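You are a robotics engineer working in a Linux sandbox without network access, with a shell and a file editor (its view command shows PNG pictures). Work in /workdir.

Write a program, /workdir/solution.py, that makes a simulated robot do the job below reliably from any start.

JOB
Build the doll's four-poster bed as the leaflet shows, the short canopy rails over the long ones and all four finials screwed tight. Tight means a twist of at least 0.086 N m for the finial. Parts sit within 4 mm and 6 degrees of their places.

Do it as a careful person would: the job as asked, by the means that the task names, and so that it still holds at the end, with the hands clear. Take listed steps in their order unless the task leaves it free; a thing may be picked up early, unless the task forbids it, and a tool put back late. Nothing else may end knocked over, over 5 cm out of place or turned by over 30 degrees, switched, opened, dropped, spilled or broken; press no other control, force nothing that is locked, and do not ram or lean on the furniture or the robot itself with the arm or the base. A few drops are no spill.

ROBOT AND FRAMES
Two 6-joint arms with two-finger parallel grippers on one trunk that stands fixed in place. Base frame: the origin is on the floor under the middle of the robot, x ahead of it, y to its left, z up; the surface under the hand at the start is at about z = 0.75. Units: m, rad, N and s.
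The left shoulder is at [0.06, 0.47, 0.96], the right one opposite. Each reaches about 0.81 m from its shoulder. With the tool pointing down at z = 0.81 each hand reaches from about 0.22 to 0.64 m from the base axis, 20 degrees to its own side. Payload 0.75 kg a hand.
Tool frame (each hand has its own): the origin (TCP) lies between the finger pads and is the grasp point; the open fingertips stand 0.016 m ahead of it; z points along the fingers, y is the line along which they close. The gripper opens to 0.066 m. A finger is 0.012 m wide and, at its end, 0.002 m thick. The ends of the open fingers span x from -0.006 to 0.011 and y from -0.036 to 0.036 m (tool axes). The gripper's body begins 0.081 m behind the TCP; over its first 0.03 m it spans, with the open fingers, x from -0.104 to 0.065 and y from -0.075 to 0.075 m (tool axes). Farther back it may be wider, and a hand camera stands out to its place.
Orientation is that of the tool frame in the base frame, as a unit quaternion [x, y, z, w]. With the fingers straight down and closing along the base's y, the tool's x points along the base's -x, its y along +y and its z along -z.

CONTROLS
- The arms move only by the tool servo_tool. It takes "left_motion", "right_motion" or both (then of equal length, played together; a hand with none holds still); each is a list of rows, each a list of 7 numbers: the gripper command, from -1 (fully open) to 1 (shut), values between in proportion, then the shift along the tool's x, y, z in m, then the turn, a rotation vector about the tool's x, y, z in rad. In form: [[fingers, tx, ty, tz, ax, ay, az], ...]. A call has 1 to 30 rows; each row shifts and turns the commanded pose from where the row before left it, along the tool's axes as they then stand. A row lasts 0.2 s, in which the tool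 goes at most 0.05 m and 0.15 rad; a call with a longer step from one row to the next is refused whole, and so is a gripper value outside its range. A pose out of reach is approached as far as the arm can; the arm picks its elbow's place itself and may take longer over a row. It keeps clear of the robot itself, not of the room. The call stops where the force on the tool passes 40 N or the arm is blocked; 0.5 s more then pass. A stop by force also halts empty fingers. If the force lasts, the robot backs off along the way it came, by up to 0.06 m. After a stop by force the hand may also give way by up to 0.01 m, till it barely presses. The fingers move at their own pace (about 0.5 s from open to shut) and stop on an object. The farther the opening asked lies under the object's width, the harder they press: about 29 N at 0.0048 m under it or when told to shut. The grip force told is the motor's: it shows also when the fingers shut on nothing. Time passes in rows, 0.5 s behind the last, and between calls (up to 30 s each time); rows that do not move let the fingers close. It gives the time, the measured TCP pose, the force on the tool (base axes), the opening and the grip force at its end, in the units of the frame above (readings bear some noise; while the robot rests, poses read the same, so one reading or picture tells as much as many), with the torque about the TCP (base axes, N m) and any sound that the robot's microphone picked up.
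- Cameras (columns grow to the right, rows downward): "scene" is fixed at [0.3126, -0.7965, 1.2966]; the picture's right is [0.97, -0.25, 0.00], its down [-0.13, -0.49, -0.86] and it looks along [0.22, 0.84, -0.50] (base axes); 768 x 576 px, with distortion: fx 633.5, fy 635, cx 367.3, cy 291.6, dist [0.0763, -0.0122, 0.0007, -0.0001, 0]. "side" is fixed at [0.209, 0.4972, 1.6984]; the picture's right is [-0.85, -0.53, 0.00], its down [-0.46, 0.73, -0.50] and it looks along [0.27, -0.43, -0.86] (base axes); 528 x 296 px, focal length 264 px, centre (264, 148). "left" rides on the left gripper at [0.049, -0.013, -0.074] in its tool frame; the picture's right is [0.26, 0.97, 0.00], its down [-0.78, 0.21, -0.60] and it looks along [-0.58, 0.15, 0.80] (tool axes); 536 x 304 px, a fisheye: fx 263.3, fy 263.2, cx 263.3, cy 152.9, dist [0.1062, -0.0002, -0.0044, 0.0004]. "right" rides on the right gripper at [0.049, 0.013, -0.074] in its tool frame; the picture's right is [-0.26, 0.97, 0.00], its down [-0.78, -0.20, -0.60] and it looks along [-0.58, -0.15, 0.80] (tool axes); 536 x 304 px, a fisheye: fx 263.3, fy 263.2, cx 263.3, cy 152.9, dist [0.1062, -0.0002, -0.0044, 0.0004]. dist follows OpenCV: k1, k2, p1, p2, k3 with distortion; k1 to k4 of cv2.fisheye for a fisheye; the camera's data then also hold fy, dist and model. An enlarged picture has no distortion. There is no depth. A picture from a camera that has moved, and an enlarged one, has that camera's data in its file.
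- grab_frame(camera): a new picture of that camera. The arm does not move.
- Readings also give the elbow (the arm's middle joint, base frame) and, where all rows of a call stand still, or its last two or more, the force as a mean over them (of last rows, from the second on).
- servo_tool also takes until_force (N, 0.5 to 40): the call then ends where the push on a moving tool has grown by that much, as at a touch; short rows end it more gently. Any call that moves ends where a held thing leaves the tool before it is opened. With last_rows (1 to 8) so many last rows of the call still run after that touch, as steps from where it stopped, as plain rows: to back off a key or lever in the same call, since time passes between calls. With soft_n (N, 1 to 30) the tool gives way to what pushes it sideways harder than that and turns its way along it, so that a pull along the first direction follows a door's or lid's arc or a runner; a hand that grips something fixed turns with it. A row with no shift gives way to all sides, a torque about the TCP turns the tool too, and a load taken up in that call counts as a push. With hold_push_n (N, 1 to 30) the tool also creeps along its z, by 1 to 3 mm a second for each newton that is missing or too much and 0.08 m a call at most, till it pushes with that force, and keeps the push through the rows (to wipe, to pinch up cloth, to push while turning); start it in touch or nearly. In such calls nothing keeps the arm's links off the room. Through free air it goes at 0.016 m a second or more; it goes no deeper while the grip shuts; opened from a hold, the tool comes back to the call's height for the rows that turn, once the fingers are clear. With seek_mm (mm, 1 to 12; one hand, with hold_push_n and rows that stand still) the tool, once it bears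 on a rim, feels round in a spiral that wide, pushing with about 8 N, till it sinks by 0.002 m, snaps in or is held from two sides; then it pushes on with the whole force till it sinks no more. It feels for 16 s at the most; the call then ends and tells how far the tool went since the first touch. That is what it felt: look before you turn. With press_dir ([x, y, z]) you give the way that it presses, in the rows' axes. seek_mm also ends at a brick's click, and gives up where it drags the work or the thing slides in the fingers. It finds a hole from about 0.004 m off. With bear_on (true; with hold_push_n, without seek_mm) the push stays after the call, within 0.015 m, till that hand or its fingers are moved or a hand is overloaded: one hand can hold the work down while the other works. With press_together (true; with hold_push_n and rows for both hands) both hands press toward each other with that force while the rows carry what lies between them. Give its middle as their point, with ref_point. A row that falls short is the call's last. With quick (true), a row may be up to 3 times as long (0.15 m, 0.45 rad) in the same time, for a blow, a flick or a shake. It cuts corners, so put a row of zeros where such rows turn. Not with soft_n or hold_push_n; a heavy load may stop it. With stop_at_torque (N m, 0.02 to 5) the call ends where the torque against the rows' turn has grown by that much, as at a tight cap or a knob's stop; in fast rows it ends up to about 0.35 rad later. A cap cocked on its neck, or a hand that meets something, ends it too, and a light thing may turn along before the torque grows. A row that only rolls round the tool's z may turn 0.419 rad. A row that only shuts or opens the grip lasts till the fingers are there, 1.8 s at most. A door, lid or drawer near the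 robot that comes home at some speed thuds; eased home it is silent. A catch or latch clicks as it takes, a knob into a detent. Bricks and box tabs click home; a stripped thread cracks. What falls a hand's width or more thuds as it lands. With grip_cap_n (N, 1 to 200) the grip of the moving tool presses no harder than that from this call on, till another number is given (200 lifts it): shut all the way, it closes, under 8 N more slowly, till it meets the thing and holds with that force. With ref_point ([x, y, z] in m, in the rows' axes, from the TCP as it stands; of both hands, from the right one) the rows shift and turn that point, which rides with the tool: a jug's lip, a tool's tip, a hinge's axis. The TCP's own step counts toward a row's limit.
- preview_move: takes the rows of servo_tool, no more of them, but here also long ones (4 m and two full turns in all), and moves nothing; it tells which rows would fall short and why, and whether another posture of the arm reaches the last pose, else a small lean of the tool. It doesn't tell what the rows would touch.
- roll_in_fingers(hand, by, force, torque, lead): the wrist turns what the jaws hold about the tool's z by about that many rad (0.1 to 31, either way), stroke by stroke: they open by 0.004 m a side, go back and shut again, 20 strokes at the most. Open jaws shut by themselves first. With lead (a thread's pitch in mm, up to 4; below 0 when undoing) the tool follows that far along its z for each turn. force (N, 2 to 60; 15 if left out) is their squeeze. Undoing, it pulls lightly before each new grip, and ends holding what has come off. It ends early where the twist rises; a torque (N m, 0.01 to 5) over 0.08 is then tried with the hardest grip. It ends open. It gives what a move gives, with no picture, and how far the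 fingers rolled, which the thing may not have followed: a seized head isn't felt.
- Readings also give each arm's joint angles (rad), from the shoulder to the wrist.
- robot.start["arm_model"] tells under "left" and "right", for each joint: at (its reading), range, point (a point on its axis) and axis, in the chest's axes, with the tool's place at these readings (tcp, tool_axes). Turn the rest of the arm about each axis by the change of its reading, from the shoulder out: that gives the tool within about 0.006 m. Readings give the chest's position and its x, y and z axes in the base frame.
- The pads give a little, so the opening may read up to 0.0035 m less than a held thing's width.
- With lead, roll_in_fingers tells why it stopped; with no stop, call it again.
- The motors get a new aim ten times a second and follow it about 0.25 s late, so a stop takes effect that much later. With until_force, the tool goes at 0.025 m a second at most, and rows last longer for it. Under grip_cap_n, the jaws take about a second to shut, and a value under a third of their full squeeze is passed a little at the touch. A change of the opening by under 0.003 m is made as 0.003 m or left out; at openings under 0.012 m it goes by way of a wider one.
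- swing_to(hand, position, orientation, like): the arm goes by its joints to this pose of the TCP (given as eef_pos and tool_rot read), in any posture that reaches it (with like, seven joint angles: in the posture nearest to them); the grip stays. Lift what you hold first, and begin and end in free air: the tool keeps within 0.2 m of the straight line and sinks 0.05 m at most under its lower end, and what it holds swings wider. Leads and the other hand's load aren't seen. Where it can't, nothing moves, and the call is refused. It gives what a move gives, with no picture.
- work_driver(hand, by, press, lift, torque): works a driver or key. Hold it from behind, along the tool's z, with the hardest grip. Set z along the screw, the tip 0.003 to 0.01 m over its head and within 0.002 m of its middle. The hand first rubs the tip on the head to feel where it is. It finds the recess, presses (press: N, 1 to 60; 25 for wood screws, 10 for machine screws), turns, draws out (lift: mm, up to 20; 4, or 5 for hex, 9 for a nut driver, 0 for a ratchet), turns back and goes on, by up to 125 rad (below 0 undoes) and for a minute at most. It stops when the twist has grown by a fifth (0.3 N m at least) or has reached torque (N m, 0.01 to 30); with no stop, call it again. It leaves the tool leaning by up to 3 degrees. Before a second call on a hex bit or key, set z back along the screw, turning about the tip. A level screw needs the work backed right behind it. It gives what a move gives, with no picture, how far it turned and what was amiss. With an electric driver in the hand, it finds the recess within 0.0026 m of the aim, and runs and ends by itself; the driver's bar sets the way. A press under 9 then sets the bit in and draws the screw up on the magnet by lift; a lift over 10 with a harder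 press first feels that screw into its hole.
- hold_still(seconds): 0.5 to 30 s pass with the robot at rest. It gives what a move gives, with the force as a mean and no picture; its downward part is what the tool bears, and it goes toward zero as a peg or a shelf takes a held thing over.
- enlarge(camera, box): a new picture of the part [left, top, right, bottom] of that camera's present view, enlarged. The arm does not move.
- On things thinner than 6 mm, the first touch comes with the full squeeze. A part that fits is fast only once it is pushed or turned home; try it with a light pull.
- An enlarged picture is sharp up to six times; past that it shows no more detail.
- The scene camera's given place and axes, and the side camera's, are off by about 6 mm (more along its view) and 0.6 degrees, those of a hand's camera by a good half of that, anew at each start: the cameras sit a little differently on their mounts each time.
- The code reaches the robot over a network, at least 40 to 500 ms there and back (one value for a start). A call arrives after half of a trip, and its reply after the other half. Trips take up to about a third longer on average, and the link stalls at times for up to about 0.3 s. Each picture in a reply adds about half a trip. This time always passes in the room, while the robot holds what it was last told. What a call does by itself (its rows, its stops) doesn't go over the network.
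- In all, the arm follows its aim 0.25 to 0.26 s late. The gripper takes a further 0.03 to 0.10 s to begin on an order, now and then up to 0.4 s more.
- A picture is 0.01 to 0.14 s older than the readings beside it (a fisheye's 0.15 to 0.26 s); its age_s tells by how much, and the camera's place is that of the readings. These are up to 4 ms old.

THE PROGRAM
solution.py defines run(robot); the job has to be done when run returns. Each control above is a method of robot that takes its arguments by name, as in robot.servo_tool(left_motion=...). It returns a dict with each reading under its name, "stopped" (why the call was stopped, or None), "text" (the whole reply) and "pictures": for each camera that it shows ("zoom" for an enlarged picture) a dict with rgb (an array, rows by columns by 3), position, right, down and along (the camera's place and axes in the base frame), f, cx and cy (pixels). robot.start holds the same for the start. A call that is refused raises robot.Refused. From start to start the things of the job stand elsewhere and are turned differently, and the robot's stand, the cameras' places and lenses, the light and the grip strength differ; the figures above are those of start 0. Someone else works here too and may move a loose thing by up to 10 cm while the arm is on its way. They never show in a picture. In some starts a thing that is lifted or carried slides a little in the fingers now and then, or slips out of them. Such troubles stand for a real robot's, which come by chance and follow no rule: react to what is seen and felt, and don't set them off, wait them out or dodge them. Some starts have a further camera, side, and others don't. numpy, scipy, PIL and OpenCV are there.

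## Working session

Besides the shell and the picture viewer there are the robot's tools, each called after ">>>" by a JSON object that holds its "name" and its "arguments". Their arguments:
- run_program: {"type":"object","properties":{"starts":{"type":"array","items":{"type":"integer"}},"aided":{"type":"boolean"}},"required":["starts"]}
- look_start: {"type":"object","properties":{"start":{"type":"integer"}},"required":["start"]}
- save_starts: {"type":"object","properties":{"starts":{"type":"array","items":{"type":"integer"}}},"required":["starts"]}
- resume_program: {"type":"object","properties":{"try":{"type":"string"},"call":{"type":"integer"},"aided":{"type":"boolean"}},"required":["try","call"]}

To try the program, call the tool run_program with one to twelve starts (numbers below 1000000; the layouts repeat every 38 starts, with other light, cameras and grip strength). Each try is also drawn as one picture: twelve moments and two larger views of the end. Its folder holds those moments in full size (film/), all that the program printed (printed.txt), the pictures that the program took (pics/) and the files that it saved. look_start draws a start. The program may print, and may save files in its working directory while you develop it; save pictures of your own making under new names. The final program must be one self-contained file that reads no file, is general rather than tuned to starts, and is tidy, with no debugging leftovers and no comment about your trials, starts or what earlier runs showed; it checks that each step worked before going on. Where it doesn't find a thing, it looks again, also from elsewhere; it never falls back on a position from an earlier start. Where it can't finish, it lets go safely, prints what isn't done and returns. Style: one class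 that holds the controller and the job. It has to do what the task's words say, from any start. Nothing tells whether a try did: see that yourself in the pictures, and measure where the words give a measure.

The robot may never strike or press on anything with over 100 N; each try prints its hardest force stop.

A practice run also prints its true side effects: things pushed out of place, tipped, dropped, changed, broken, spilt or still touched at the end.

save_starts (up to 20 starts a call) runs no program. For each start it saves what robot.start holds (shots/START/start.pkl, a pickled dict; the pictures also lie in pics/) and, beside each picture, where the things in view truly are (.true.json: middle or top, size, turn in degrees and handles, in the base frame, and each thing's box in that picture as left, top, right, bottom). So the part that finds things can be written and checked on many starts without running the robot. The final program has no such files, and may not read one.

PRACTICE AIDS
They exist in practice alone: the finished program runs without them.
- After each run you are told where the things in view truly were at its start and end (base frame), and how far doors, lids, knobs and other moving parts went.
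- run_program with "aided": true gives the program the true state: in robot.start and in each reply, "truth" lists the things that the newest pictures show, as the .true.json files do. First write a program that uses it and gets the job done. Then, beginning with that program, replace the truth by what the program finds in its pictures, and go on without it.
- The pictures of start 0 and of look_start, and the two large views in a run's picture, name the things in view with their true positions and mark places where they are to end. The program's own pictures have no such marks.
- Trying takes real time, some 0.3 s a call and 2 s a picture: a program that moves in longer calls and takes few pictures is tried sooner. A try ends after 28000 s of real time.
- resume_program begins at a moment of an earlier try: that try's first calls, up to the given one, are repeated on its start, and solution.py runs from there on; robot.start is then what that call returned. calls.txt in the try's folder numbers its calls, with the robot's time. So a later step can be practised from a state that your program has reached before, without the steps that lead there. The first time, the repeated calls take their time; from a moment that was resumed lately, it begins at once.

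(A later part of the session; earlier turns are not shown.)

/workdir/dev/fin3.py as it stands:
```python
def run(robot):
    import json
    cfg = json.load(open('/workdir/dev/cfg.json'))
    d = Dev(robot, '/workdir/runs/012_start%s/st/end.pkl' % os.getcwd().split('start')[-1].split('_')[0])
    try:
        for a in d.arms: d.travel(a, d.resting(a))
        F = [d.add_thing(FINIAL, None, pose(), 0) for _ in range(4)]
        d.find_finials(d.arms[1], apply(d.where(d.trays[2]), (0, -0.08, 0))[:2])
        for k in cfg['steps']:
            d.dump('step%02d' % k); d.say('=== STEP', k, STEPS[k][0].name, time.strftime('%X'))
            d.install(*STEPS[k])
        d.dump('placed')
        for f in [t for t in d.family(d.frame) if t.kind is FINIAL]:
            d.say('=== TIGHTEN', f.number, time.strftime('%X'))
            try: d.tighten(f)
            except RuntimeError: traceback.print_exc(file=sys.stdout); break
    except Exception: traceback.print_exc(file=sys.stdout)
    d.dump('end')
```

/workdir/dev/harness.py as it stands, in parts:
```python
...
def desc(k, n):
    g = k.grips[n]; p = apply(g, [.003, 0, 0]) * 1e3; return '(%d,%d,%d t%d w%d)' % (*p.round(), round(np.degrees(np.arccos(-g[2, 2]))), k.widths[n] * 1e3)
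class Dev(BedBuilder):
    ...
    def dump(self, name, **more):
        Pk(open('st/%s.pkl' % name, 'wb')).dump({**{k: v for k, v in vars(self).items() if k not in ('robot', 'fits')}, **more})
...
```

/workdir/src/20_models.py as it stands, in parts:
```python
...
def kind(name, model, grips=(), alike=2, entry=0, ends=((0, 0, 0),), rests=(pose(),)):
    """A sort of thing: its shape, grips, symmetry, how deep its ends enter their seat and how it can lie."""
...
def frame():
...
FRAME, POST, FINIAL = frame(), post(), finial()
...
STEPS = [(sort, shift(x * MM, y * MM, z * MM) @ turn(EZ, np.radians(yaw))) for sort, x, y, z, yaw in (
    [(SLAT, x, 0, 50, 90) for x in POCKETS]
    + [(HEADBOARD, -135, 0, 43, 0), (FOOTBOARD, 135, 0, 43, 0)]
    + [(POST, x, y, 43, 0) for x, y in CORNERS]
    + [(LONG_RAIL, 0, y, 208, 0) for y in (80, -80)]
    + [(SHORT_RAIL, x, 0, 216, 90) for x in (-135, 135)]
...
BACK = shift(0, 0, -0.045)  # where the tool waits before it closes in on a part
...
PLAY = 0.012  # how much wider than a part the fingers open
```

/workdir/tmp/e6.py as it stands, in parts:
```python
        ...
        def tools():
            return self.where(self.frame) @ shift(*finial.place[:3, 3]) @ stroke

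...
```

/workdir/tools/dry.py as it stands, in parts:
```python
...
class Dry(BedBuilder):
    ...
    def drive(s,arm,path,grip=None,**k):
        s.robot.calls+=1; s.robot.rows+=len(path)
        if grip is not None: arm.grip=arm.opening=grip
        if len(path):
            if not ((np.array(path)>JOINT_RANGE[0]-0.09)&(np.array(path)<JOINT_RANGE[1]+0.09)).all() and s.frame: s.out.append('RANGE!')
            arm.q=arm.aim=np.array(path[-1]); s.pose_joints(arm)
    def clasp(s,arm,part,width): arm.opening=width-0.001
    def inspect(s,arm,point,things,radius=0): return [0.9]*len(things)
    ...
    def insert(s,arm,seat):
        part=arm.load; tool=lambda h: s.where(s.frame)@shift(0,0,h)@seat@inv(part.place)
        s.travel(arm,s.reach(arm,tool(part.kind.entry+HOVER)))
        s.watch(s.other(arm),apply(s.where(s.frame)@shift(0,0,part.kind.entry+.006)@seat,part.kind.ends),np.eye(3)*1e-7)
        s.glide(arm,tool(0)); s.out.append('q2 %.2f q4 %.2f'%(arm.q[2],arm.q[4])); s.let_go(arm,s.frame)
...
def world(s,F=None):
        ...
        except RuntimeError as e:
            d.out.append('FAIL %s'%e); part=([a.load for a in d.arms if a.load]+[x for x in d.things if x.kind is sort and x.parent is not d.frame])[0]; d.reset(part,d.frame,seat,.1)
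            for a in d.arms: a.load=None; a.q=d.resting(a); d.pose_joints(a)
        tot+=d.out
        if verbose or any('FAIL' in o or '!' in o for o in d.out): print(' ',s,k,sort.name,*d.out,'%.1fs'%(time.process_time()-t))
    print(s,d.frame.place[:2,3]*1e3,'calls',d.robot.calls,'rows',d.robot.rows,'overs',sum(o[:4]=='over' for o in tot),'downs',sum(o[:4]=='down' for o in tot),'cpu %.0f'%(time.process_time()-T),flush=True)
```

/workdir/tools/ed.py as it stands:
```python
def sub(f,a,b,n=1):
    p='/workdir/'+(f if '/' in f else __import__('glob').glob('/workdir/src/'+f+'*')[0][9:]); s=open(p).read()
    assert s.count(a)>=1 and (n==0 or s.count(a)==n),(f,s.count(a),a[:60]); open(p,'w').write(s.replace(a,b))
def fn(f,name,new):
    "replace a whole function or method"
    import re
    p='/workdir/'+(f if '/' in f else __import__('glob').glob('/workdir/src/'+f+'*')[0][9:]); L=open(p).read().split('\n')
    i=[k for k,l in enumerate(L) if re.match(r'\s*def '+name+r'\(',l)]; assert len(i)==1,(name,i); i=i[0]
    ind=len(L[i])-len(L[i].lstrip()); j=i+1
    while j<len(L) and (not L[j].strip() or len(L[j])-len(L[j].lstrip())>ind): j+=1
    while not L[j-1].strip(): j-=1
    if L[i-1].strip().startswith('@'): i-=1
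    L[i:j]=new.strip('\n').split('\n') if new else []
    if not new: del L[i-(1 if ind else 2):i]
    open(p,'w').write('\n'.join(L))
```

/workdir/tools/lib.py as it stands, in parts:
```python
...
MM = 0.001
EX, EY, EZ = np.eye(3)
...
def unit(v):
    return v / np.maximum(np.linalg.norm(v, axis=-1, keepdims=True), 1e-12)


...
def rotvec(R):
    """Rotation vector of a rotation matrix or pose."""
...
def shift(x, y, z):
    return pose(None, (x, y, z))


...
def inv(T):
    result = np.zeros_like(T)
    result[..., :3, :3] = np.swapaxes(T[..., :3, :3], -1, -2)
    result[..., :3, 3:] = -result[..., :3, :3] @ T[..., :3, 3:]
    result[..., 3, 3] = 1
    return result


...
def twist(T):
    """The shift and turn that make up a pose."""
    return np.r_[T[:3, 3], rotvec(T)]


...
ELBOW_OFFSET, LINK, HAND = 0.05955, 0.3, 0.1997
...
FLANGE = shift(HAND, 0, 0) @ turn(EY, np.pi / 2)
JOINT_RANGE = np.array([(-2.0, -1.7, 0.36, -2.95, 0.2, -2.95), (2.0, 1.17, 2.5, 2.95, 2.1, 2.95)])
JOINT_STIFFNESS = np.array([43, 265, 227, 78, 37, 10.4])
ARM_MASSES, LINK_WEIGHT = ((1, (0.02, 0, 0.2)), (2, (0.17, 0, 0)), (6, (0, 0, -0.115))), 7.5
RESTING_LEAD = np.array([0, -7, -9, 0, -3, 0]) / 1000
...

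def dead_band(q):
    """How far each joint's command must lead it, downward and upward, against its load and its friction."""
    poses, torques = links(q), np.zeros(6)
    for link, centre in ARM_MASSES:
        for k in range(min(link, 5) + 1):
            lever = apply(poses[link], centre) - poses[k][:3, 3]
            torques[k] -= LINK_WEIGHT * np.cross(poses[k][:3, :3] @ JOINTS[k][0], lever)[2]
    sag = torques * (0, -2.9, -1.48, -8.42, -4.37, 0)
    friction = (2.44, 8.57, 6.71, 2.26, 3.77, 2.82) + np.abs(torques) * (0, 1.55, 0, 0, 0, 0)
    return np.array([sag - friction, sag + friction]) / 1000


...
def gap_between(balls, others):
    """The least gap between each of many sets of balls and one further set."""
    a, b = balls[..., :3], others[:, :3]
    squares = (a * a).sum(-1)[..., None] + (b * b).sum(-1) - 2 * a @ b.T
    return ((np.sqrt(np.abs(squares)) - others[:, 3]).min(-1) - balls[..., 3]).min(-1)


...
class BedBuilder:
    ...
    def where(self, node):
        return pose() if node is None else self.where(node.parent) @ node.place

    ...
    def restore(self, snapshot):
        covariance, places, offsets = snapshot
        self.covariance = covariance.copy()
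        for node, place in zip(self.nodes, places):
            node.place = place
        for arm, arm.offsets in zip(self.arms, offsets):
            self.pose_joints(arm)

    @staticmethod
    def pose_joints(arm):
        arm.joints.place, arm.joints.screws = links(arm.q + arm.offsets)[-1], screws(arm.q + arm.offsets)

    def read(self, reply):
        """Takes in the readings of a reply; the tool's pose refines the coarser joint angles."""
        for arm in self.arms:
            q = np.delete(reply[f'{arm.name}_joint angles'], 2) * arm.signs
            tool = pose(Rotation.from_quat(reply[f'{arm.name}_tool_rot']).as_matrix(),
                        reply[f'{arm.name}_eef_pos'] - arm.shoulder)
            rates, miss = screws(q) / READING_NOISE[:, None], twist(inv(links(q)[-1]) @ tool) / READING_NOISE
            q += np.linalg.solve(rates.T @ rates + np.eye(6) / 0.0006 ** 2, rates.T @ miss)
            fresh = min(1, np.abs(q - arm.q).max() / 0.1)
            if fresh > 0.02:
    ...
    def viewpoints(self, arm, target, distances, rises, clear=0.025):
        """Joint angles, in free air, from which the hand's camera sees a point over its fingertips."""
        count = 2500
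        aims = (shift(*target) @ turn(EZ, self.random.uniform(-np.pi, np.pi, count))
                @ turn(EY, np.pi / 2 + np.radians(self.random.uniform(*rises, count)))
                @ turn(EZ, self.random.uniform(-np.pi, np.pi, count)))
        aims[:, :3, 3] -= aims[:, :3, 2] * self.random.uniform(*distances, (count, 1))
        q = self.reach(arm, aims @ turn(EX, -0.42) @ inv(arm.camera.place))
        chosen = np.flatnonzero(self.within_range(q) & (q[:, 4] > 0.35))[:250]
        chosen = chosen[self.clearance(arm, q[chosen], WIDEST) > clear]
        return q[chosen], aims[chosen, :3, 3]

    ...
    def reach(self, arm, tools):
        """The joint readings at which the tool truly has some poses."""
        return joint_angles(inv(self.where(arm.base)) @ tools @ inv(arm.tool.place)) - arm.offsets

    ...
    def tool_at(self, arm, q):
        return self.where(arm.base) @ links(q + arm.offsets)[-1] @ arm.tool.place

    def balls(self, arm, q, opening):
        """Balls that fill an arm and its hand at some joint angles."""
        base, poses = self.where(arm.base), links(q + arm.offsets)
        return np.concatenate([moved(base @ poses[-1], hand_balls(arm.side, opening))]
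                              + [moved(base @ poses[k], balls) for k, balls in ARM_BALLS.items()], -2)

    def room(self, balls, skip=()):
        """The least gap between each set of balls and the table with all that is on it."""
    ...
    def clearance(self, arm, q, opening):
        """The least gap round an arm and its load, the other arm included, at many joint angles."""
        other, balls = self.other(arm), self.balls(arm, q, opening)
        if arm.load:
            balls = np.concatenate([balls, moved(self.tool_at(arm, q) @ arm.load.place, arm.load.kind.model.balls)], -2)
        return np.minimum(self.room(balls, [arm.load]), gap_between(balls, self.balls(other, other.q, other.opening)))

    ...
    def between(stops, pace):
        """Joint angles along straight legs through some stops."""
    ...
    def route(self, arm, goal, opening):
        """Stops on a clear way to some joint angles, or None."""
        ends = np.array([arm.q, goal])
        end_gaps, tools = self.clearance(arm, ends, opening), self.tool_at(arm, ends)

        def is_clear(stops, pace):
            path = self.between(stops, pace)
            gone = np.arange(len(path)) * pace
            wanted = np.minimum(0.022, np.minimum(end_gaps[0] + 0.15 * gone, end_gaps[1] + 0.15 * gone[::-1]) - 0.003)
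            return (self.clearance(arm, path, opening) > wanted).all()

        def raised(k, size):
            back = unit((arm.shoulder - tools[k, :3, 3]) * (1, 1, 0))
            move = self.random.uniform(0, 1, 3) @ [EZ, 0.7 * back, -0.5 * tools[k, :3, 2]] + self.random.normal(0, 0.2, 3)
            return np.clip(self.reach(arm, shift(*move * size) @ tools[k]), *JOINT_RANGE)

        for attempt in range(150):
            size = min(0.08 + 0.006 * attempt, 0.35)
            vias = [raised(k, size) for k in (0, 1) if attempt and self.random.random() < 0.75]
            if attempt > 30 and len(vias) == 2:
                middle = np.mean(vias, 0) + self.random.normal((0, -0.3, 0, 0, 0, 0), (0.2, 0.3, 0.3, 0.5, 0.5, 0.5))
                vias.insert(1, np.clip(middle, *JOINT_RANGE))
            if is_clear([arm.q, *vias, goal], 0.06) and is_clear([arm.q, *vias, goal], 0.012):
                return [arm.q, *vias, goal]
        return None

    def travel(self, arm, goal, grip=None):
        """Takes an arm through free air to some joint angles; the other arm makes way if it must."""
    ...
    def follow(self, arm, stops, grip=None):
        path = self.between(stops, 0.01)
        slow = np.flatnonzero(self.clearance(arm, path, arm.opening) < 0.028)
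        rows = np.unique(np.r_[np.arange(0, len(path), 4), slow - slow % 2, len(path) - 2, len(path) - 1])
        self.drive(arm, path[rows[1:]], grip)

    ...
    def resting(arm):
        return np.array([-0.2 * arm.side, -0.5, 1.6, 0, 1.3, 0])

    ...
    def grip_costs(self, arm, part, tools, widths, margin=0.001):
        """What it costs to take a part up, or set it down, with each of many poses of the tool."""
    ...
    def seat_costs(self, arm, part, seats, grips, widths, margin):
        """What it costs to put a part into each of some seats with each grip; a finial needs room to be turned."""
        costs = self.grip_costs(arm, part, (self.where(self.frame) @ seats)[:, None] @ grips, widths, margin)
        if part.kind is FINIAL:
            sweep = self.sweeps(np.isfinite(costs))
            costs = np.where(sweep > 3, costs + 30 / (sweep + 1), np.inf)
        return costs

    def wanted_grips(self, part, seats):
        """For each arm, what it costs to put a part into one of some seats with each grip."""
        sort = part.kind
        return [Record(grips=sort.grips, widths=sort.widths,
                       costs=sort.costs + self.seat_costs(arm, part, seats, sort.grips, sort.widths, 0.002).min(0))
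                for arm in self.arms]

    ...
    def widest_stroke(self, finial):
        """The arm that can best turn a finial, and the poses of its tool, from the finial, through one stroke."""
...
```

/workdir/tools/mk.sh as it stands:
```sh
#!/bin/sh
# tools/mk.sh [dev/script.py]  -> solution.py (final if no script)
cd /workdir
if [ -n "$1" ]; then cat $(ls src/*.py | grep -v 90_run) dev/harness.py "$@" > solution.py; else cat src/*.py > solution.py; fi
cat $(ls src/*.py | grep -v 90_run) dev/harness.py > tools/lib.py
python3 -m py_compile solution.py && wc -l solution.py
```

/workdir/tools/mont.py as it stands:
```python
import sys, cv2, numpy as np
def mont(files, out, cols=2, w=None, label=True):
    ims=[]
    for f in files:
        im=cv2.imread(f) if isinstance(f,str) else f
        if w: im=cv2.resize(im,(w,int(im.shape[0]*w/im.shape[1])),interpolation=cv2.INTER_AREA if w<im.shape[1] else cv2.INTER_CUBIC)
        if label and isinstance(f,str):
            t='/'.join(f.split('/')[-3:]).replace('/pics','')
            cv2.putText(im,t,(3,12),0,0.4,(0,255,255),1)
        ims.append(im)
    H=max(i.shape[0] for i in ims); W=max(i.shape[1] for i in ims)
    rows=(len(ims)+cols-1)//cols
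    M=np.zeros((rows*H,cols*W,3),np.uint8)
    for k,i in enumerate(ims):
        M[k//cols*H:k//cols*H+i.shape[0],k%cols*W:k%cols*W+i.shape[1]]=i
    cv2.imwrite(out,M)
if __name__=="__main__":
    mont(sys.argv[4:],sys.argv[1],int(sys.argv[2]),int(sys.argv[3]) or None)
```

```bash
cd /workdir && python3 - <<'EOF'
import sys; sys.path.insert(0,'tools')
from ed import *
fn('50','within_range','''
    @staticmethod
    def within_range(q):
        folded = q[..., 2] + 0.5 * q[..., 4] * np.cos(q[..., 3]) > 3.05
        return ((q > JOINT_RANGE[0]) & (q < JOINT_RANGE[1])).all(-1) & ~folded & (outreach(q) > 0.12)
''')
sub('15',"def dead_band(q):",'''def outreach(q):
    """How far the wrist is from the upright axis of the first joint."""
    return ELBOW_OFFSET * np.cos(q[..., 1]) + LINK * (np.sin(q[..., 1]) + np.sin(q[..., 1] + q[..., 2]))


def dead_band(q):''')
sub('15',"(-2.0, -1.7, 0.36,","(-2.0, -1.7, 0.43,")
sub('50',"""            return (self.clearance(arm, path, opening) > wanted).all()
""","""            return (outreach(path).min() > min(0.1, outreach(arm.q) - MM)
                    and (self.clearance(arm, path, opening) > wanted).all())
""")
sub('50',"""            return np.clip(self.reach(arm, shift(*move * size) @ tools[k]), *JOINT_RANGE)
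""","""            return np.clip(self.reach(arm, shift(*move * size) @ tools[k]), *EASY_RANGE)
""")
sub('50',"np.clip(middle, *JOINT_RANGE)","np.clip(middle, *EASY_RANGE)")
sub('15',"JOINT_STIFFNESS = np.array([43, 265, 227, 78, 37, 10.4])\n","EASY_RANGE = JOINT_RANGE + [[0.12], [-0.05]]\n")
fn('tools/dry.py','inspect','''
    def inspect(s,*a,**k): return 0.9
    def command(s,arm,aims,grip=None,**k):
        if grip is not None: arm.grip=arm.opening=grip
''')
sub('tools/dry.py',"""        tot+=d.out
""","""        if k==17:
            for f in [x for x in d.things if x.kind is FINIAL]:
                try: a,g=d.widest_stroke(f); tot.append('%s%d/t%.0f'%(a.name[0],len(g),np.degrees(np.arccos(-g[0][2,2]))))
                except RuntimeError as e: tot.append('NONE')
            strokes=tot[-4:]
        tot+=d.out
""")
sub('tools/dry.py',"'cpu %.0f'%(time.process_time()-T),","'cpu %.0f'%(time.process_time()-T),*strokes,")
EOF
grep -n JOINT_STIFF src/*; tools/mk.sh dev/fin3.py; (python3 tools/dry.py 0 1 2 3 4 5 6 7 8 9 > tmp/d1.txt 2>&1 & python3 tools/dry.py 10 11 12 13 14 15 16 17 18 19 > tmp/d2.txt 2>&1; wait); cat tmp/d1.txt tmp/d2.txt | cut -c1-200
```

```text
1728 solution.py
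  0 6 post pick r(0,0,72 t65 w19) over l(0,0,128 t20 w15) FAIL the left arm finds no clear way 4.4s
  0 15 finial pick r(0,0,20 t0 w21) down [33.  2.] up1 pick l(0,0,20 t0 w21) FAIL the left arm finds no clear way 4.0s
0 [512.  51.] calls 178 rows 2077 overs 4 downs 2 cpu 19 l45/t0 r14/t45 l18/t45 r45/t0
  1 15 finial FAIL no grip brings the finial to its place 1.1s
  1 17 finial FAIL no grip brings the finial to its place 0.8s
1 [523. -42.] calls 171 rows 1751 overs 5 downs 1 cpu 12 l13/t55 l25/t25 r45/t0 r19/t45
  2 17 finial FAIL no grip brings the finial to its place 1.6s
2 [519. -52.] calls 183 rows 1971 overs 5 downs 2 cpu 18 r45/t0 l14/t45 l25/t15 r17/t45
3 [514. -69.] calls 188 rows 2024 overs 4 downs 2 cpu 17 l12/t45 r45/t0 r19/t45 l23/t25
  4 6 post pick r(0,0,72 t65 w19) over l(0,0,128 t20 w15) RANGE! RANGE! RANGE! RANGE! RANGE! q2 2.38 q4 0.84 2.8s
  4 10 long rail pick l(39,0,9 t40 w18) FAIL the left arm finds no clear way 4.1s
  4 11 long rail pick l(70,0,11 t0 w18) FAIL the left arm finds no clear way 2.4s
  4 15 finial FAIL no grip brings the finial to its place 1.1s
  4 17 finial FAIL no grip brings the finial to its place 1.0s
4 [528.  53.] calls 161 rows 2051 overs 2 downs 2 cpu 20 l46/t0 l21/t25 r45/t0 r13/t45
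  5 7 post pick r(0,0,72 t65 w19) over l(0,0,128 t0 w15) RANGE! RANGE! RANGE! RANGE! RANGE! q2 0.72 q4 1.50 3.0s
  5 10 long rail pick l(2,0,11 t20 w18) FAIL the left arm finds no clear way 3.3s
  5 11 long rail pick l(0,0,11 t0 w18) FAIL the left arm finds no clear way 2.1s
5 [516. 106.] calls 173 rows 2203 overs 3 downs 1 cpu 31 l21/t15 l15/t55 l46/t0 l24/t15
6 [512. -42.] calls 188 rows 2096 overs 5 downs 1 cpu 19 r45/t0 r19/t45 l46/t0 l12/t45
7 [502.  60.] calls 180 rows 2099 overs 3 downs 2 cpu 18 r14/t45 r45/t0 l45/t0 l20/t45
8 [525. 116.] calls 191 rows 2155 overs 3 downs 3 cpu 22 r20/t45 r10/t55 l19/t35 l45/t0
9 [476.   5.] calls 175 rows 1980 overs 3 downs 1 cpu 17 r45/t0 l17/t45 r22/t45 l45/t0
  10 17 finial FAIL no grip brings the finial to its place 0.7s
10 [534. -35.] calls 178 rows 1993 overs 5 downs 1 cpu 11 r45/t0 r14/t45 l14/t45 l45/t0
  11 17 finial FAIL no grip brings the finial to its place 1.5s
11 [522. -56.] calls 178 rows 1869 overs 4 downs 2 cpu 16 l23/t25 r45/t0 l13/t55 r18/t35
12 [501. -52.] calls 181 rows 2090 overs 4 downs 1 cpu 21 l45/t0 l15/t45 r18/t35 r45/t0
13 [531.  72.] calls 195 rows 2043 overs 4 downs 3 cpu 15 l45/t0 r10/t55 r20/t25 l20/t45
  14 8 post pick r(0,0,72 t35 w19) FAIL no grip brings the post to its place 0.1s
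14 [524.  95.] calls 183 rows 2219 overs 4 downs 2 cpu 20 r11/t55 l20/t45 r21/t35 l45/t0
  15 15 finial FAIL no grip brings the finial to its place 0.7s
  15 17 finial FAIL no grip brings the finial to its place 0.9s
15 [517. -43.] calls 170 rows 1757 overs 5 downs 1 cpu 13 l46/t0 r45/t0 r19/t45 l12/t45
  16 6 post pick r(0,0,128 t65 w15) RANGE! q2 0.75 q4 0.52 1.3s
16 [520. -91.] calls 186 rows 2122 overs 4 downs 1 cpu 16 l20/t25 r19/t35 r46/t0 l11/t55
  17 3 slat pick l(-36,0,16 t30 w26) over r(52,0,12 t20 w26) RANGE! RANGE! RANGE! RANGE! FAIL no grip brings the slat to its place 1.3s
  17 8 post pick r(0,0,72 t35 w19) FAIL no grip brings the post to its place 0.1s
  17 17 finial FAIL no grip brings the finial to its place 1.0s
17 [574.  -3.] calls 157 rows 1754 overs 4 downs 0 cpu 13 l45/t0 r20/t55 l18/t45 r45/t0
  18 4 headboard pick r(0,-22,84 t15 w8) over l(0,22,84 t60 w8) RANGE! RANGE! RANGE! RANGE! over r(0,22,84 t60 w8) RANGE! q2 1.32 q4 0.56 1.6s
  18 5 footboard FAIL no grip brings the footboard to its place 0.0s
18 [520. -53.] calls 180 rows 2160 overs 5 downs 1 cpu 26 r24/t15 l20/t35 l45/t0 r45/t0
19 [514. -12.] calls 180 rows 1975 overs 4 downs 1 cpu 17 r45/t0 r17/t45 l16/t45 l45/t0
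```

```bash
cd /workdir && python3 - <<'EOF'
import sys; sys.path.insert(0,'tools')
from ed import *
sub('tools/dry.py',"s.out.append('RANGE!')","s.out.append('RANGE! %s %s>%s'%('/'.join(f.name for f in traceback.extract_stack()[-4:-1]),(arm.q*100).astype(int),(path[-1]*100).astype(int)))")
sub('tools/dry.py',"            d.out.append('FAIL %s'%e);","            Dev.dump(d,'dry%d_%d'%(s,k),goal=getattr(d,'goal',None)); d.out.append('FAIL %s %s'%(e,'/'.join(f.name for f in traceback.extract_tb(e.__traceback__)[1:])));")
sub('tools/dry.py',"    def clasp(","    def travel(s,arm,goal,grip=None): s.goal=goal; super().travel(arm,goal,grip)\n    def clasp(")
EOF
(python3 tools/dry.py 0 4 5 14 > tmp/d1.txt 2>&1 & python3 tools/dry.py 16 17 18 1 15 > tmp/d2.txt 2>&1; wait); cat tmp/d1.txt tmp/d2.txt | sed 's/  */ /g' | cut -c1-330
```

```text
 0 6 post pick r(0,0,72 t65 w19) over l(0,0,128 t20 w15) FAIL the left arm finds no clear way insert/travel/travel 4.9s
 0 15 finial pick r(0,0,20 t0 w21) down [33. 2.] up1 pick l(0,0,20 t0 w21) FAIL the left arm finds no clear way fetch/pick/pick/travel/travel 4.4s
0 [512. 51.] calls 178 rows 2077 overs 4 downs 2 cpu 22 l45/t0 r14/t45 l18/t45 r45/t0
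 4 6 post pick r(0,0,72 t65 w19) over l(0,0,128 t20 w15) RANGE! hand_over/close_in/glide [-120 40 90 47 127 -19]>[-149 124 19 223 158 -138] RANGE! hand_over/close_in/glide [-149 124 19 223 158 -138]>[-147 122 19 223 155 -138] RANGE! hand_over/close_in/glide [-147 122 19 223 155 -138]>[-147 122 19 223 155 -138] RANGE! hand_over/c
 4 10 long rail pick l(39,0,9 t40 w18) FAIL the left arm finds no clear way insert/travel/travel 4.1s
 4 11 long rail pick l(70,0,11 t0 w18) FAIL the left arm finds no clear way insert/travel/travel 2.4s
 4 15 finial FAIL no grip brings the finial to its place fetch 1.0s
 4 17 finial FAIL no grip brings the finial to its place fetch 1.1s
4 [528. 53.] calls 161 rows 2051 overs 2 downs 2 cpu 20 l46/t0 l21/t25 r45/t0 r13/t45
 5 7 post pick r(0,0,72 t65 w19) over l(0,0,128 t0 w15) RANGE! hand_over/close_in/glide [-129 37 121 112 117 -49]>[-153 116 19 190 166 -132] RANGE! hand_over/close_in/glide [-153 116 19 190 166 -132]>[-150 115 19 189 162 -132] RANGE! hand_over/close_in/glide [-150 115 19 189 162 -132]>[-150 115 19 189 162 -132] RANGE! hand_over/
 5 10 long rail pick l(2,0,11 t20 w18) FAIL the left arm finds no clear way insert/travel/travel 3.3s
 5 11 long rail pick l(0,0,11 t0 w18) FAIL the left arm finds no clear way insert/travel/travel 2.0s
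5 [516. 106.] calls 173 rows 2203 overs 3 downs 1 cpu 32 l21/t15 l15/t55 l46/t0 l24/t15
 14 8 post pick r(0,0,72 t35 w19) FAIL no grip brings the post to its place fetch 0.1s
14 [524. 95.] calls 183 rows 2219 overs 4 downs 2 cpu 19 r11/t55 l20/t45 r21/t35 l45/t0
 16 6 post pick r(0,0,128 t65 w15) RANGE! <module>/insert/glide [ 20 -50 160 0 130 0]>[ 87 102 75 -104 52 -193] q2 0.75 q4 0.52 1.3s
16 [520. -91.] calls 186 rows 2122 overs 4 downs 1 cpu 16 l20/t25 r19/t35 r46/t0 l11/t55
 17 3 slat pick l(-36,0,16 t30 w26) over r(52,0,12 t20 w26) RANGE! hand_over/close_in/glide [ 88 45 77 -35 150 -81]>[ 151 117 19 -164 170 136] RANGE! hand_over/close_in/glide [ 151 117 19 -164 170 136]>[ 147 117 19 -163 166 136] RANGE! hand_over/close_in/glide [ 147 117 19 -163 166 136]>[ 147 117 19 -163 166 136] RANGE! hand_ove
 17 8 post pick r(0,0,72 t35 w19) FAIL no grip brings the post to its place fetch 0.1s
 17 17 finial FAIL no grip brings the finial to its place fetch 0.9s
17 [574. -3.] calls 157 rows 1754 overs 4 downs 0 cpu 13 l45/t0 r20/t55 l18/t45 r45/t0
 18 4 headboard pick r(0,-22,84 t15 w8) over l(0,22,84 t60 w8) RANGE! hand_over/close_in/glide [-60 8 165 -89 111 -95]>[-106 90 19 -64 212 -159] RANGE! hand_over/close_in/glide [-106 90 19 -64 212 -159]>[-108 92 19 -63 209 -159] RANGE! hand_over/close_in/glide [-108 92 19 -63 209 -159]>[-108 92 19 -63 209 -159] RANGE! hand_over/
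 18 5 footboard FAIL no grip brings the footboard to its place fetch 0.0s
18 [520. -53.] calls 180 rows 2160 overs 5 downs 1 cpu 25 r24/t15 l20/t35 l45/t0 r45/t0
 1 15 finial FAIL no grip brings the finial to its place fetch 1.2s
 1 17 finial FAIL no grip brings the finial to its place fetch 0.9s
1 [523. -42.] calls 171 rows 1751 overs 5 downs 1 cpu 13 l13/t55 l25/t25 r45/t0 r19/t45
 15 15 finial FAIL no grip brings the finial to its place fetch 0.7s
 15 17 finial FAIL no grip brings the finial to its place fetch 0.8s
15 [517. -43.] calls 170 rows 1757 overs 5 downs 1 cpu 13 l46/t0 r45/t0 r19/t45 l12/t45
```

```bash
cd /workdir && python3 - <<'EOF'
import sys; sys.path.insert(0,'tools')
from ed import *
fn('50','route','''
    def route(self, arm, goal, opening):
        """Stops on a clear way to some joint angles, or None; ways grow from both ends till two of them join."""
        ends = np.array([arm.q, goal])
        end_gaps, tools = self.clearance(arm, ends, opening), self.tool_at(arm, ends)

        def is_clear(a, b):
            for path in (self.between([a, b], pace) for pace in (0.06, 0.012)):
                away = np.linalg.norm((self.tool_at(arm, path)[:, None] - tools) * (0.2, 0.2, 0.2, 1), axis=(2, 3))
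                wanted = np.minimum(0.022 * care, (end_gaps + 0.15 * care ** 2 * away).min(1) - 0.003)
                if outreach(path).min() < min(0.1, outreach(arm.q) - MM) or (self.clearance(arm, path, opening) < wanted).any():
                    return False
            return True

        def onward(q, size):
            tool = self.tool_at(arm, q)
            back = unit((arm.shoulder - tool[:3, 3]) * (1, 1, 0))
            move = self.random.uniform(0, 1, 3) @ [EZ, 0.7 * back, -0.7 * tool[:3, 2]] + self.random.normal(0, 0.3, 3)
            swing = (self.random.choice([*ends, self.resting(arm)]) - q) * self.random.random(6) ** 2
            return np.clip(self.reach(arm, shift(*move * size) @ tool) + 3 * size * swing, *EASY_RANGE)

        trees = [[arm.q]], [[goal]]
        for attempt in range(500):
            care, side = 1 - attempt / 900, attempt % 2
            way = trees[side][int(len(trees[side]) * self.random.random() ** 2)]
            if attempt:
                way = way + [onward(way[-1], self.random.uniform(0.03, min(0.1 + 0.01 * attempt, 0.3)))]
                if not is_clear(*way[-2:]):
                    continue
                trees[side].append(way)
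            others = trees[1 - side]
            for other in [min(others, key=lambda other: np.abs(other[-1] - way[-1]).sum())] + others[1:][-2:]:
                if is_clear(way[-1], other[-1]):
                    stops = other + way[::-1] if side else way + other[::-1]
                    for k in range(len(stops) - 2, 0, -1):
                        if is_clear(stops[k - 1], stops[k + 1]):
                            del stops[k]
                    return stops
        return None
''')
fn('50','travel','''
    def travel(self, arm, goal, grip=None):
        """Takes an arm through free air to some joint angles; the other arm, if empty, makes way where it must."""
        opening, other = max(arm.opening, grip or 0), self.other(arm)
        blocked = gap_between(self.balls(arm, goal, opening), self.balls(other, other.q, other.opening)) < 0.02
        stops = None if blocked and not other.load else self.route(arm, goal, opening)
        if stops is None and not other.load:
            way_out = self.route(other, self.resting(other), other.opening)
            if way_out:
                self.follow(other, way_out)
            stops = self.route(arm, goal, opening)
        if stops is None:
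            raise RuntimeError(f'the {arm.name} arm finds no clear way')
        self.follow(arm, stops, grip)
''')
EOF
tools/mk.sh dev/fin3.py; cat > tmp/t2.py <<'EOF'
import sys; sys.path.insert(0,'/workdir/tools')
from off import *
np.set_printoptions(precision=2)
for nm,k in (('dry14_8',8),('dry17_8',8)):
    d=Dev(None,'st/%s.pkl'%nm); arm=d.arms[1]; part=arm.load; seats=STEPS[k][1]@POST.alike
    tools=d.where(d.frame)@seats@inv(part.place)
    q=d.reach(arm,np.array([tools,tools@BACK,shift(0,0,.032)@tools])); ok=d.within_range(q).all(0)
    print(ok,q[:,ok].reshape(-1,6),d.room(d.balls(arm,q[:2,ok],arm.opening+PLAY),[part])*1e3, d.seat_costs(arm,part,seats,inv(part.place),arm.opening,-MM))
    g=np.abs(POST.grips-inv(part.place)).sum((1,2)).argmin(); print(twist(part.place@POST.grips[g])*1e3, d.wanted_grips(part,seats)[1].costs[g]); print(d.reach(arm,d.where(d.frame)@seats@POST.grips[g]))
for nm in ('dry1_15','dry15_15','dry4_15','dry17_17'):
    d=Dev(None,'st/%s.pkl'%nm)
    for f in d.things:
        if f.kind is FINIAL and f.parent is not d.frame:
            c=[d.grip_costs(a,f,d.where(f)@FINIAL.grips,FINIAL.widths) for a in d.arms]
            print(nm,f.place[:3,3],f.place[:3,2],(inv(d.where(d.trays[2]))@f.place)[:3,3],[np.isfinite(x).sum() for x in c])
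EOF
python3 tmp/t2.py
```

```text
1740 solution.py
[ True False False False] [[ 0.65  1.    0.7   0.11  0.83 -0.19]
 [ 0.64  0.83  0.92  0.12  0.79 -0.2 ]
 [ 0.65  0.98  0.64  0.1   0.92 -0.17]] [[-18.06]
 [ -3.78]] [[inf]
 [inf]
 [inf]
 [inf]]
[ 0.  0. -0.  0. -0. -0.] inf
[[ 0.65  1.    0.7   0.11  0.83 -0.19]
 [ 0.51  1.28  0.2   0.6   1.81 -1.74]
 [ 0.69  1.29  0.2  -0.07  2.27  3.01]
 [ 0.83  1.27  0.2  -0.61  1.68  1.55]]
[ True False False False] [[0.5  0.75 1.4  0.47 0.86 0.14]
 [0.5  0.61 1.51 0.47 0.89 0.14]
 [0.5  0.7  1.37 0.47 0.94 0.14]] [[-18.25]
 [ 13.02]] [[inf]
 [inf]
 [inf]
 [inf]]
[-0.  0.  0. -0. -0. -0.] inf
[[ 0.5   0.75  1.4   0.47  0.86  0.14]
 [ 0.33  1.37  0.2   1.04  2.15 -1.49]
 [ 0.51  1.38  0.2   0.42  2.65  3.3 ]
 [ 0.69  1.37  0.2  -0.17  2.12  1.83]]
dry1_15 [ 0.28 -0.36  0.76] [ 0.53 -0.84 -0.09] [ 0.   -0.17  0.01] [np.int64(0), np.int64(4)]
dry1_15 [ 0.37 -0.31  0.77] [-0.52  0.85 -0.09] [-0.04 -0.08  0.02] [np.int64(0), np.int64(0)]
dry1_15 [ 0.37 -0.49  0.76] [-0.79 -0.6  -0.09] [ 0.13 -0.08  0.01] [np.int64(0), np.int64(5)]
dry15_15 [ 0.29 -0.3   0.76] [-0.65 -0.75 -0.09] [-0.06 -0.16  0.01] [np.int64(0), np.int64(0)]
dry15_15 [ 0.38 -0.44  0.77] [-0.82  0.57 -0.09] [ 0.09 -0.07  0.02] [np.int64(0), np.int64(0)]
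dry15_15 [ 0.34 -0.29  0.77] [ 0.86  0.5  -0.09] [-0.07 -0.11  0.02] [np.int64(0), np.int64(3)]
dry4_15 [ 0.33 -0.39  0.76] [ 0.85  0.52 -0.09] [ 0.14 -0.12  0.01] [np.int64(0), np.int64(0)]
dry4_15 [ 0.36 -0.24  0.77] [ 0.82  0.57 -0.09] [-0.01 -0.09  0.02] [np.int64(0), np.int64(0)]
dry4_15 [ 0.38 -0.41  0.76] [ 0.32  0.94 -0.09] [ 0.15 -0.07  0.01] [np.int64(0), np.int64(9)]
dry17_17 [ 0.34 -0.4   0.76] [-0.67 -0.74 -0.09] [ 0.09 -0.16  0.01] [np.int64(0), np.int64(0)]
```

```bash
cd /workdir && cat > tmp/t2.py <<'EOF'
import sys; sys.path.insert(0,'/workdir/tools')
from off import *
np.set_printoptions(precision=2)
for nm,k in (('dry14_8',8),('dry17_8',8)):
    d=Dev(None,'st/%s.pkl'%nm); arm=d.arms[1]; part=arm.load; seats=STEPS[k][1]@POST.alike
    W=d.wanted_grips(part,seats)
    for w in W: print(sorted({desc(POST,g)+'%.0f'%w.costs[g] for g in np.flatnonzero(np.isfinite(w.costs))}))
    for p in d.things:
        if p.kind is POST and p.parent is d.trays[2]:
            c=d.grip_costs(arm,p,d.where(p)@POST.grips,POST.widths); print('pick',sorted({desc(POST,g) for g in np.flatnonzero(np.isfinite(c))}),(c+W[1].costs).min())
for nm in ('dry4_15','dry15_15'):
    d=Dev(None,'st/%s.pkl'%nm); arm=d.arms[1]
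    for f in d.things:
        if f.kind is FINIAL and f.parent is not d.frame:
            tools=d.where(f)@FINIAL.grips; g=np.argsort(tools[:,2,2]-tools[:,2,3])[:2]
            q=d.reach(arm,np.array([tools[g],tools[g]@BACK])); b=d.balls(arm,q[0],.033)
            print(desc(FINIAL,g[0]),q[0,0],d.within_range(q).ravel(),d.room(b,[f])*1e3,[t.kind.name for t in d.things+d.keep_outs if t is not f and d.room(b,[x for x in d.things+d.keep_outs if x is not t]).min()<.001])
EOF
python3 tmp/t2.py
```

```text
['(0,0,100 t65 w17)3', '(0,0,128 t65 w15)3', '(0,0,128 t65 w15)4', '(0,0,128 t80 w15)4', '(0,0,158 t95 w18)5', '(0,0,72 t50 w19)4']
['(0,0,100 t50 w17)2', '(0,0,100 t65 w17)3', '(0,0,100 t65 w17)4', '(0,0,100 t80 w17)4', '(0,0,128 t50 w15)3', '(0,0,128 t65 w15)3', '(0,0,128 t65 w15)4', '(0,0,128 t80 w15)4', '(0,0,128 t95 w15)6', '(0,0,158 t50 w18)5', '(0,0,158 t65 w18)4', '(0,0,158 t80 w18)4', '(0,0,158 t95 w18)5', '(0,0,72 t50 w19)3']
pick ['(0,0,100 t35 w17)', '(0,0,100 t50 w17)', '(0,0,100 t65 w17)', '(0,0,100 t80 w17)', '(0,0,128 t35 w15)', '(0,0,128 t50 w15)', '(0,0,128 t65 w15)', '(0,0,128 t80 w15)', '(0,0,158 t20 w18)', '(0,0,158 t35 w18)', '(0,0,158 t50 w18)', '(0,0,158 t65 w18)', '(0,0,158 t80 w18)', '(0,0,158 t95 w18)', '(0,0,72 t35 w19)', '(0,0,72 t50 w19)', '(0,0,72 t65 w19)', '(0,0,72 t80 w19)'] 2.6956912338791974
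['(0,0,100 t65 w17)4', '(0,0,128 t65 w15)5', '(0,0,128 t80 w15)4', '(0,0,158 t95 w18)5']
['(0,0,100 t35 w17)2', '(0,0,100 t50 w17)2', '(0,0,100 t65 w17)3', '(0,0,100 t80 w17)3', '(0,0,100 t80 w17)4', '(0,0,100 t80 w17)5', '(0,0,128 t20 w15)2', '(0,0,128 t35 w15)2', '(0,0,128 t35 w15)3', '(0,0,128 t50 w15)3', '(0,0,128 t65 w15)3', '(0,0,128 t80 w15)4', '(0,0,128 t95 w15)5', '(0,0,158 t115 w18)7', '(0,0,158 t20 w18)3', '(0,0,158 t35 w18)3', '(0,0,158 t50 w18)3', '(0,0,158 t65 w18)4', '(0,0,158 t80 w18)4', '(0,0,158 t80 w18)5', '(0,0,158 t95 w18)5', '(0,0,158 t95 w18)6', '(0,0,72 t35 w19)2', '(0,0,72 t50 w19)2', '(0,0,72 t50 w19)3']
pick ['(0,0,100 t35 w17)', '(0,0,100 t50 w17)', '(0,0,100 t65 w17)', '(0,0,128 t0 w15)', '(0,0,128 t35 w15)', '(0,0,128 t50 w15)', '(0,0,128 t65 w15)', '(0,0,128 t80 w15)', '(0,0,158 t0 w18)', '(0,0,158 t20 w18)', '(0,0,158 t35 w18)', '(0,0,158 t50 w18)', '(0,0,158 t65 w18)', '(0,0,158 t80 w18)', '(0,0,158 t95 w18)', '(0,0,72 t35 w19)', '(0,0,72 t50 w19)'] 1.7247863260870389
(-10,0,9 t90 w21) [0.19 0.27 2.35 0.   0.46 2.64] [ True  True  True  True] [-0.53 -0.42] ['post tray']
(-10,0,9 t90 w21) [0.57 0.4  1.97 0.   0.66 2.98] [False  True False  True] [0.34 0.14] ['post tray']
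(-10,0,9 t90 w21) [ 0.15  0.35  2.2  -0.08  0.48  1.99] [ True  True  True  True] [3.44 3.57] []
(-10,0,9 t90 w21) [ 0.61  0.24  2.43  0.06  0.39 -0.3 ] [ True  True  True  True] [-1.94 -2.14] ['post tray']
(-10,0,9 t90 w21) [ 0.14  0.28  2.3  -0.12  0.5   0.86] [ True  True  True  True] [-3.28 -3.43] ['post tray']
(-10,0,9 t90 w21) [ 0.57  0.41  2.06  0.    0.76 -3.11] [False  True False  True] [3.45 3.58] []
```

```bash
cd /workdir && cat > tmp/t2.py <<'EOF'
import sys; sys.path.insert(0,'/workdir/tools')
from dry import *
np.set_printoptions(precision=0)
for s in range(20):
    d=world(s); f=d.frame.place
    print(s,f[:2,3]*1e3,round(np.degrees(rotvec(f)[2])),*['%s %d'%((t.place-f)[:2,3]*1e3,round(np.degrees(rotvec(t.place)[2]))) for t in d.trays])
EOF
python3 tmp/t2.py | sed 's/  */ /g;s/\.//g'; python3 tools/mont.py tmp/a.png 2 640 shots/17/pics/000_scene.png shots/9/pics/000_scene.png
```

```text
0 [512 51] -94 [-181 -9] -94 [-44 300] -94 [ -62 -306] -90
1 [523 -42] -94 [-191 -8] -90 [-53 287] -88 [ -73 -313] -90
2 [519 -52] -85 [-173 4] -93 [-56 297] -90 [ -69 -303] -90
3 [514 -69] -88 [-178 13] -95 [-53 311] -87 [ -64 -286] -90
4 [528 53] -88 [-192 -11] -94 [-68 293] -94 [ -78 -308] -90
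5 [516 106] -84 [-176 -12] -89 [-49 293] -93 [ -66 -311] -90
6 [512 -42] -93 [-169 -8] -90 [-41 302] -94 [ -56 -300] -89
7 [502 60] -92 [-167 -3] -87 [-36 303] -96 [ -52 -315] -90
8 [525 116] -90 [-188 -17] -92 [-60 294] -94 [ -75 -321] -90
9 [476 5] -99 [-183 -5] -90 [-63 290] -90 [ -68 -311] -88
10 [534 -35] -82 [-193 -11] -93 [-69 293] -91 [ -84 -320] -90
11 [522 -56] -95 [-188 4] -89 [-59 301] -90 [ -78 -297] -90
12 [501 -52] -88 [-158 2] -90 [-33 284] -91 [ -63 -289] -90
13 [531 72] -83 [-193 -22] -84 [-67 300] -87 [ -81 -327] -90
14 [524 95] -90 [-181 5] -90 [-65 313] -93 [ -74 -300] -90
15 [517 -43] -93 [-171 -15] -86 [-54 314] -100 [ -67 -312] -90
16 [520 -91] -91 [-187 -11] -88 [-49 285] -91 [ -70 -314] -90
17 [574 -3] -88 [-194 6] -90 [-52 291] -91 [ -74 -302] -90
18 [520 -53] -84 [-183 11] -88 [-57 298] -90 [ -70 -302] -90
19 [514 -12] -90 [-177 -35] -93 [-41 274] -89 [ -64 -343] -90
```

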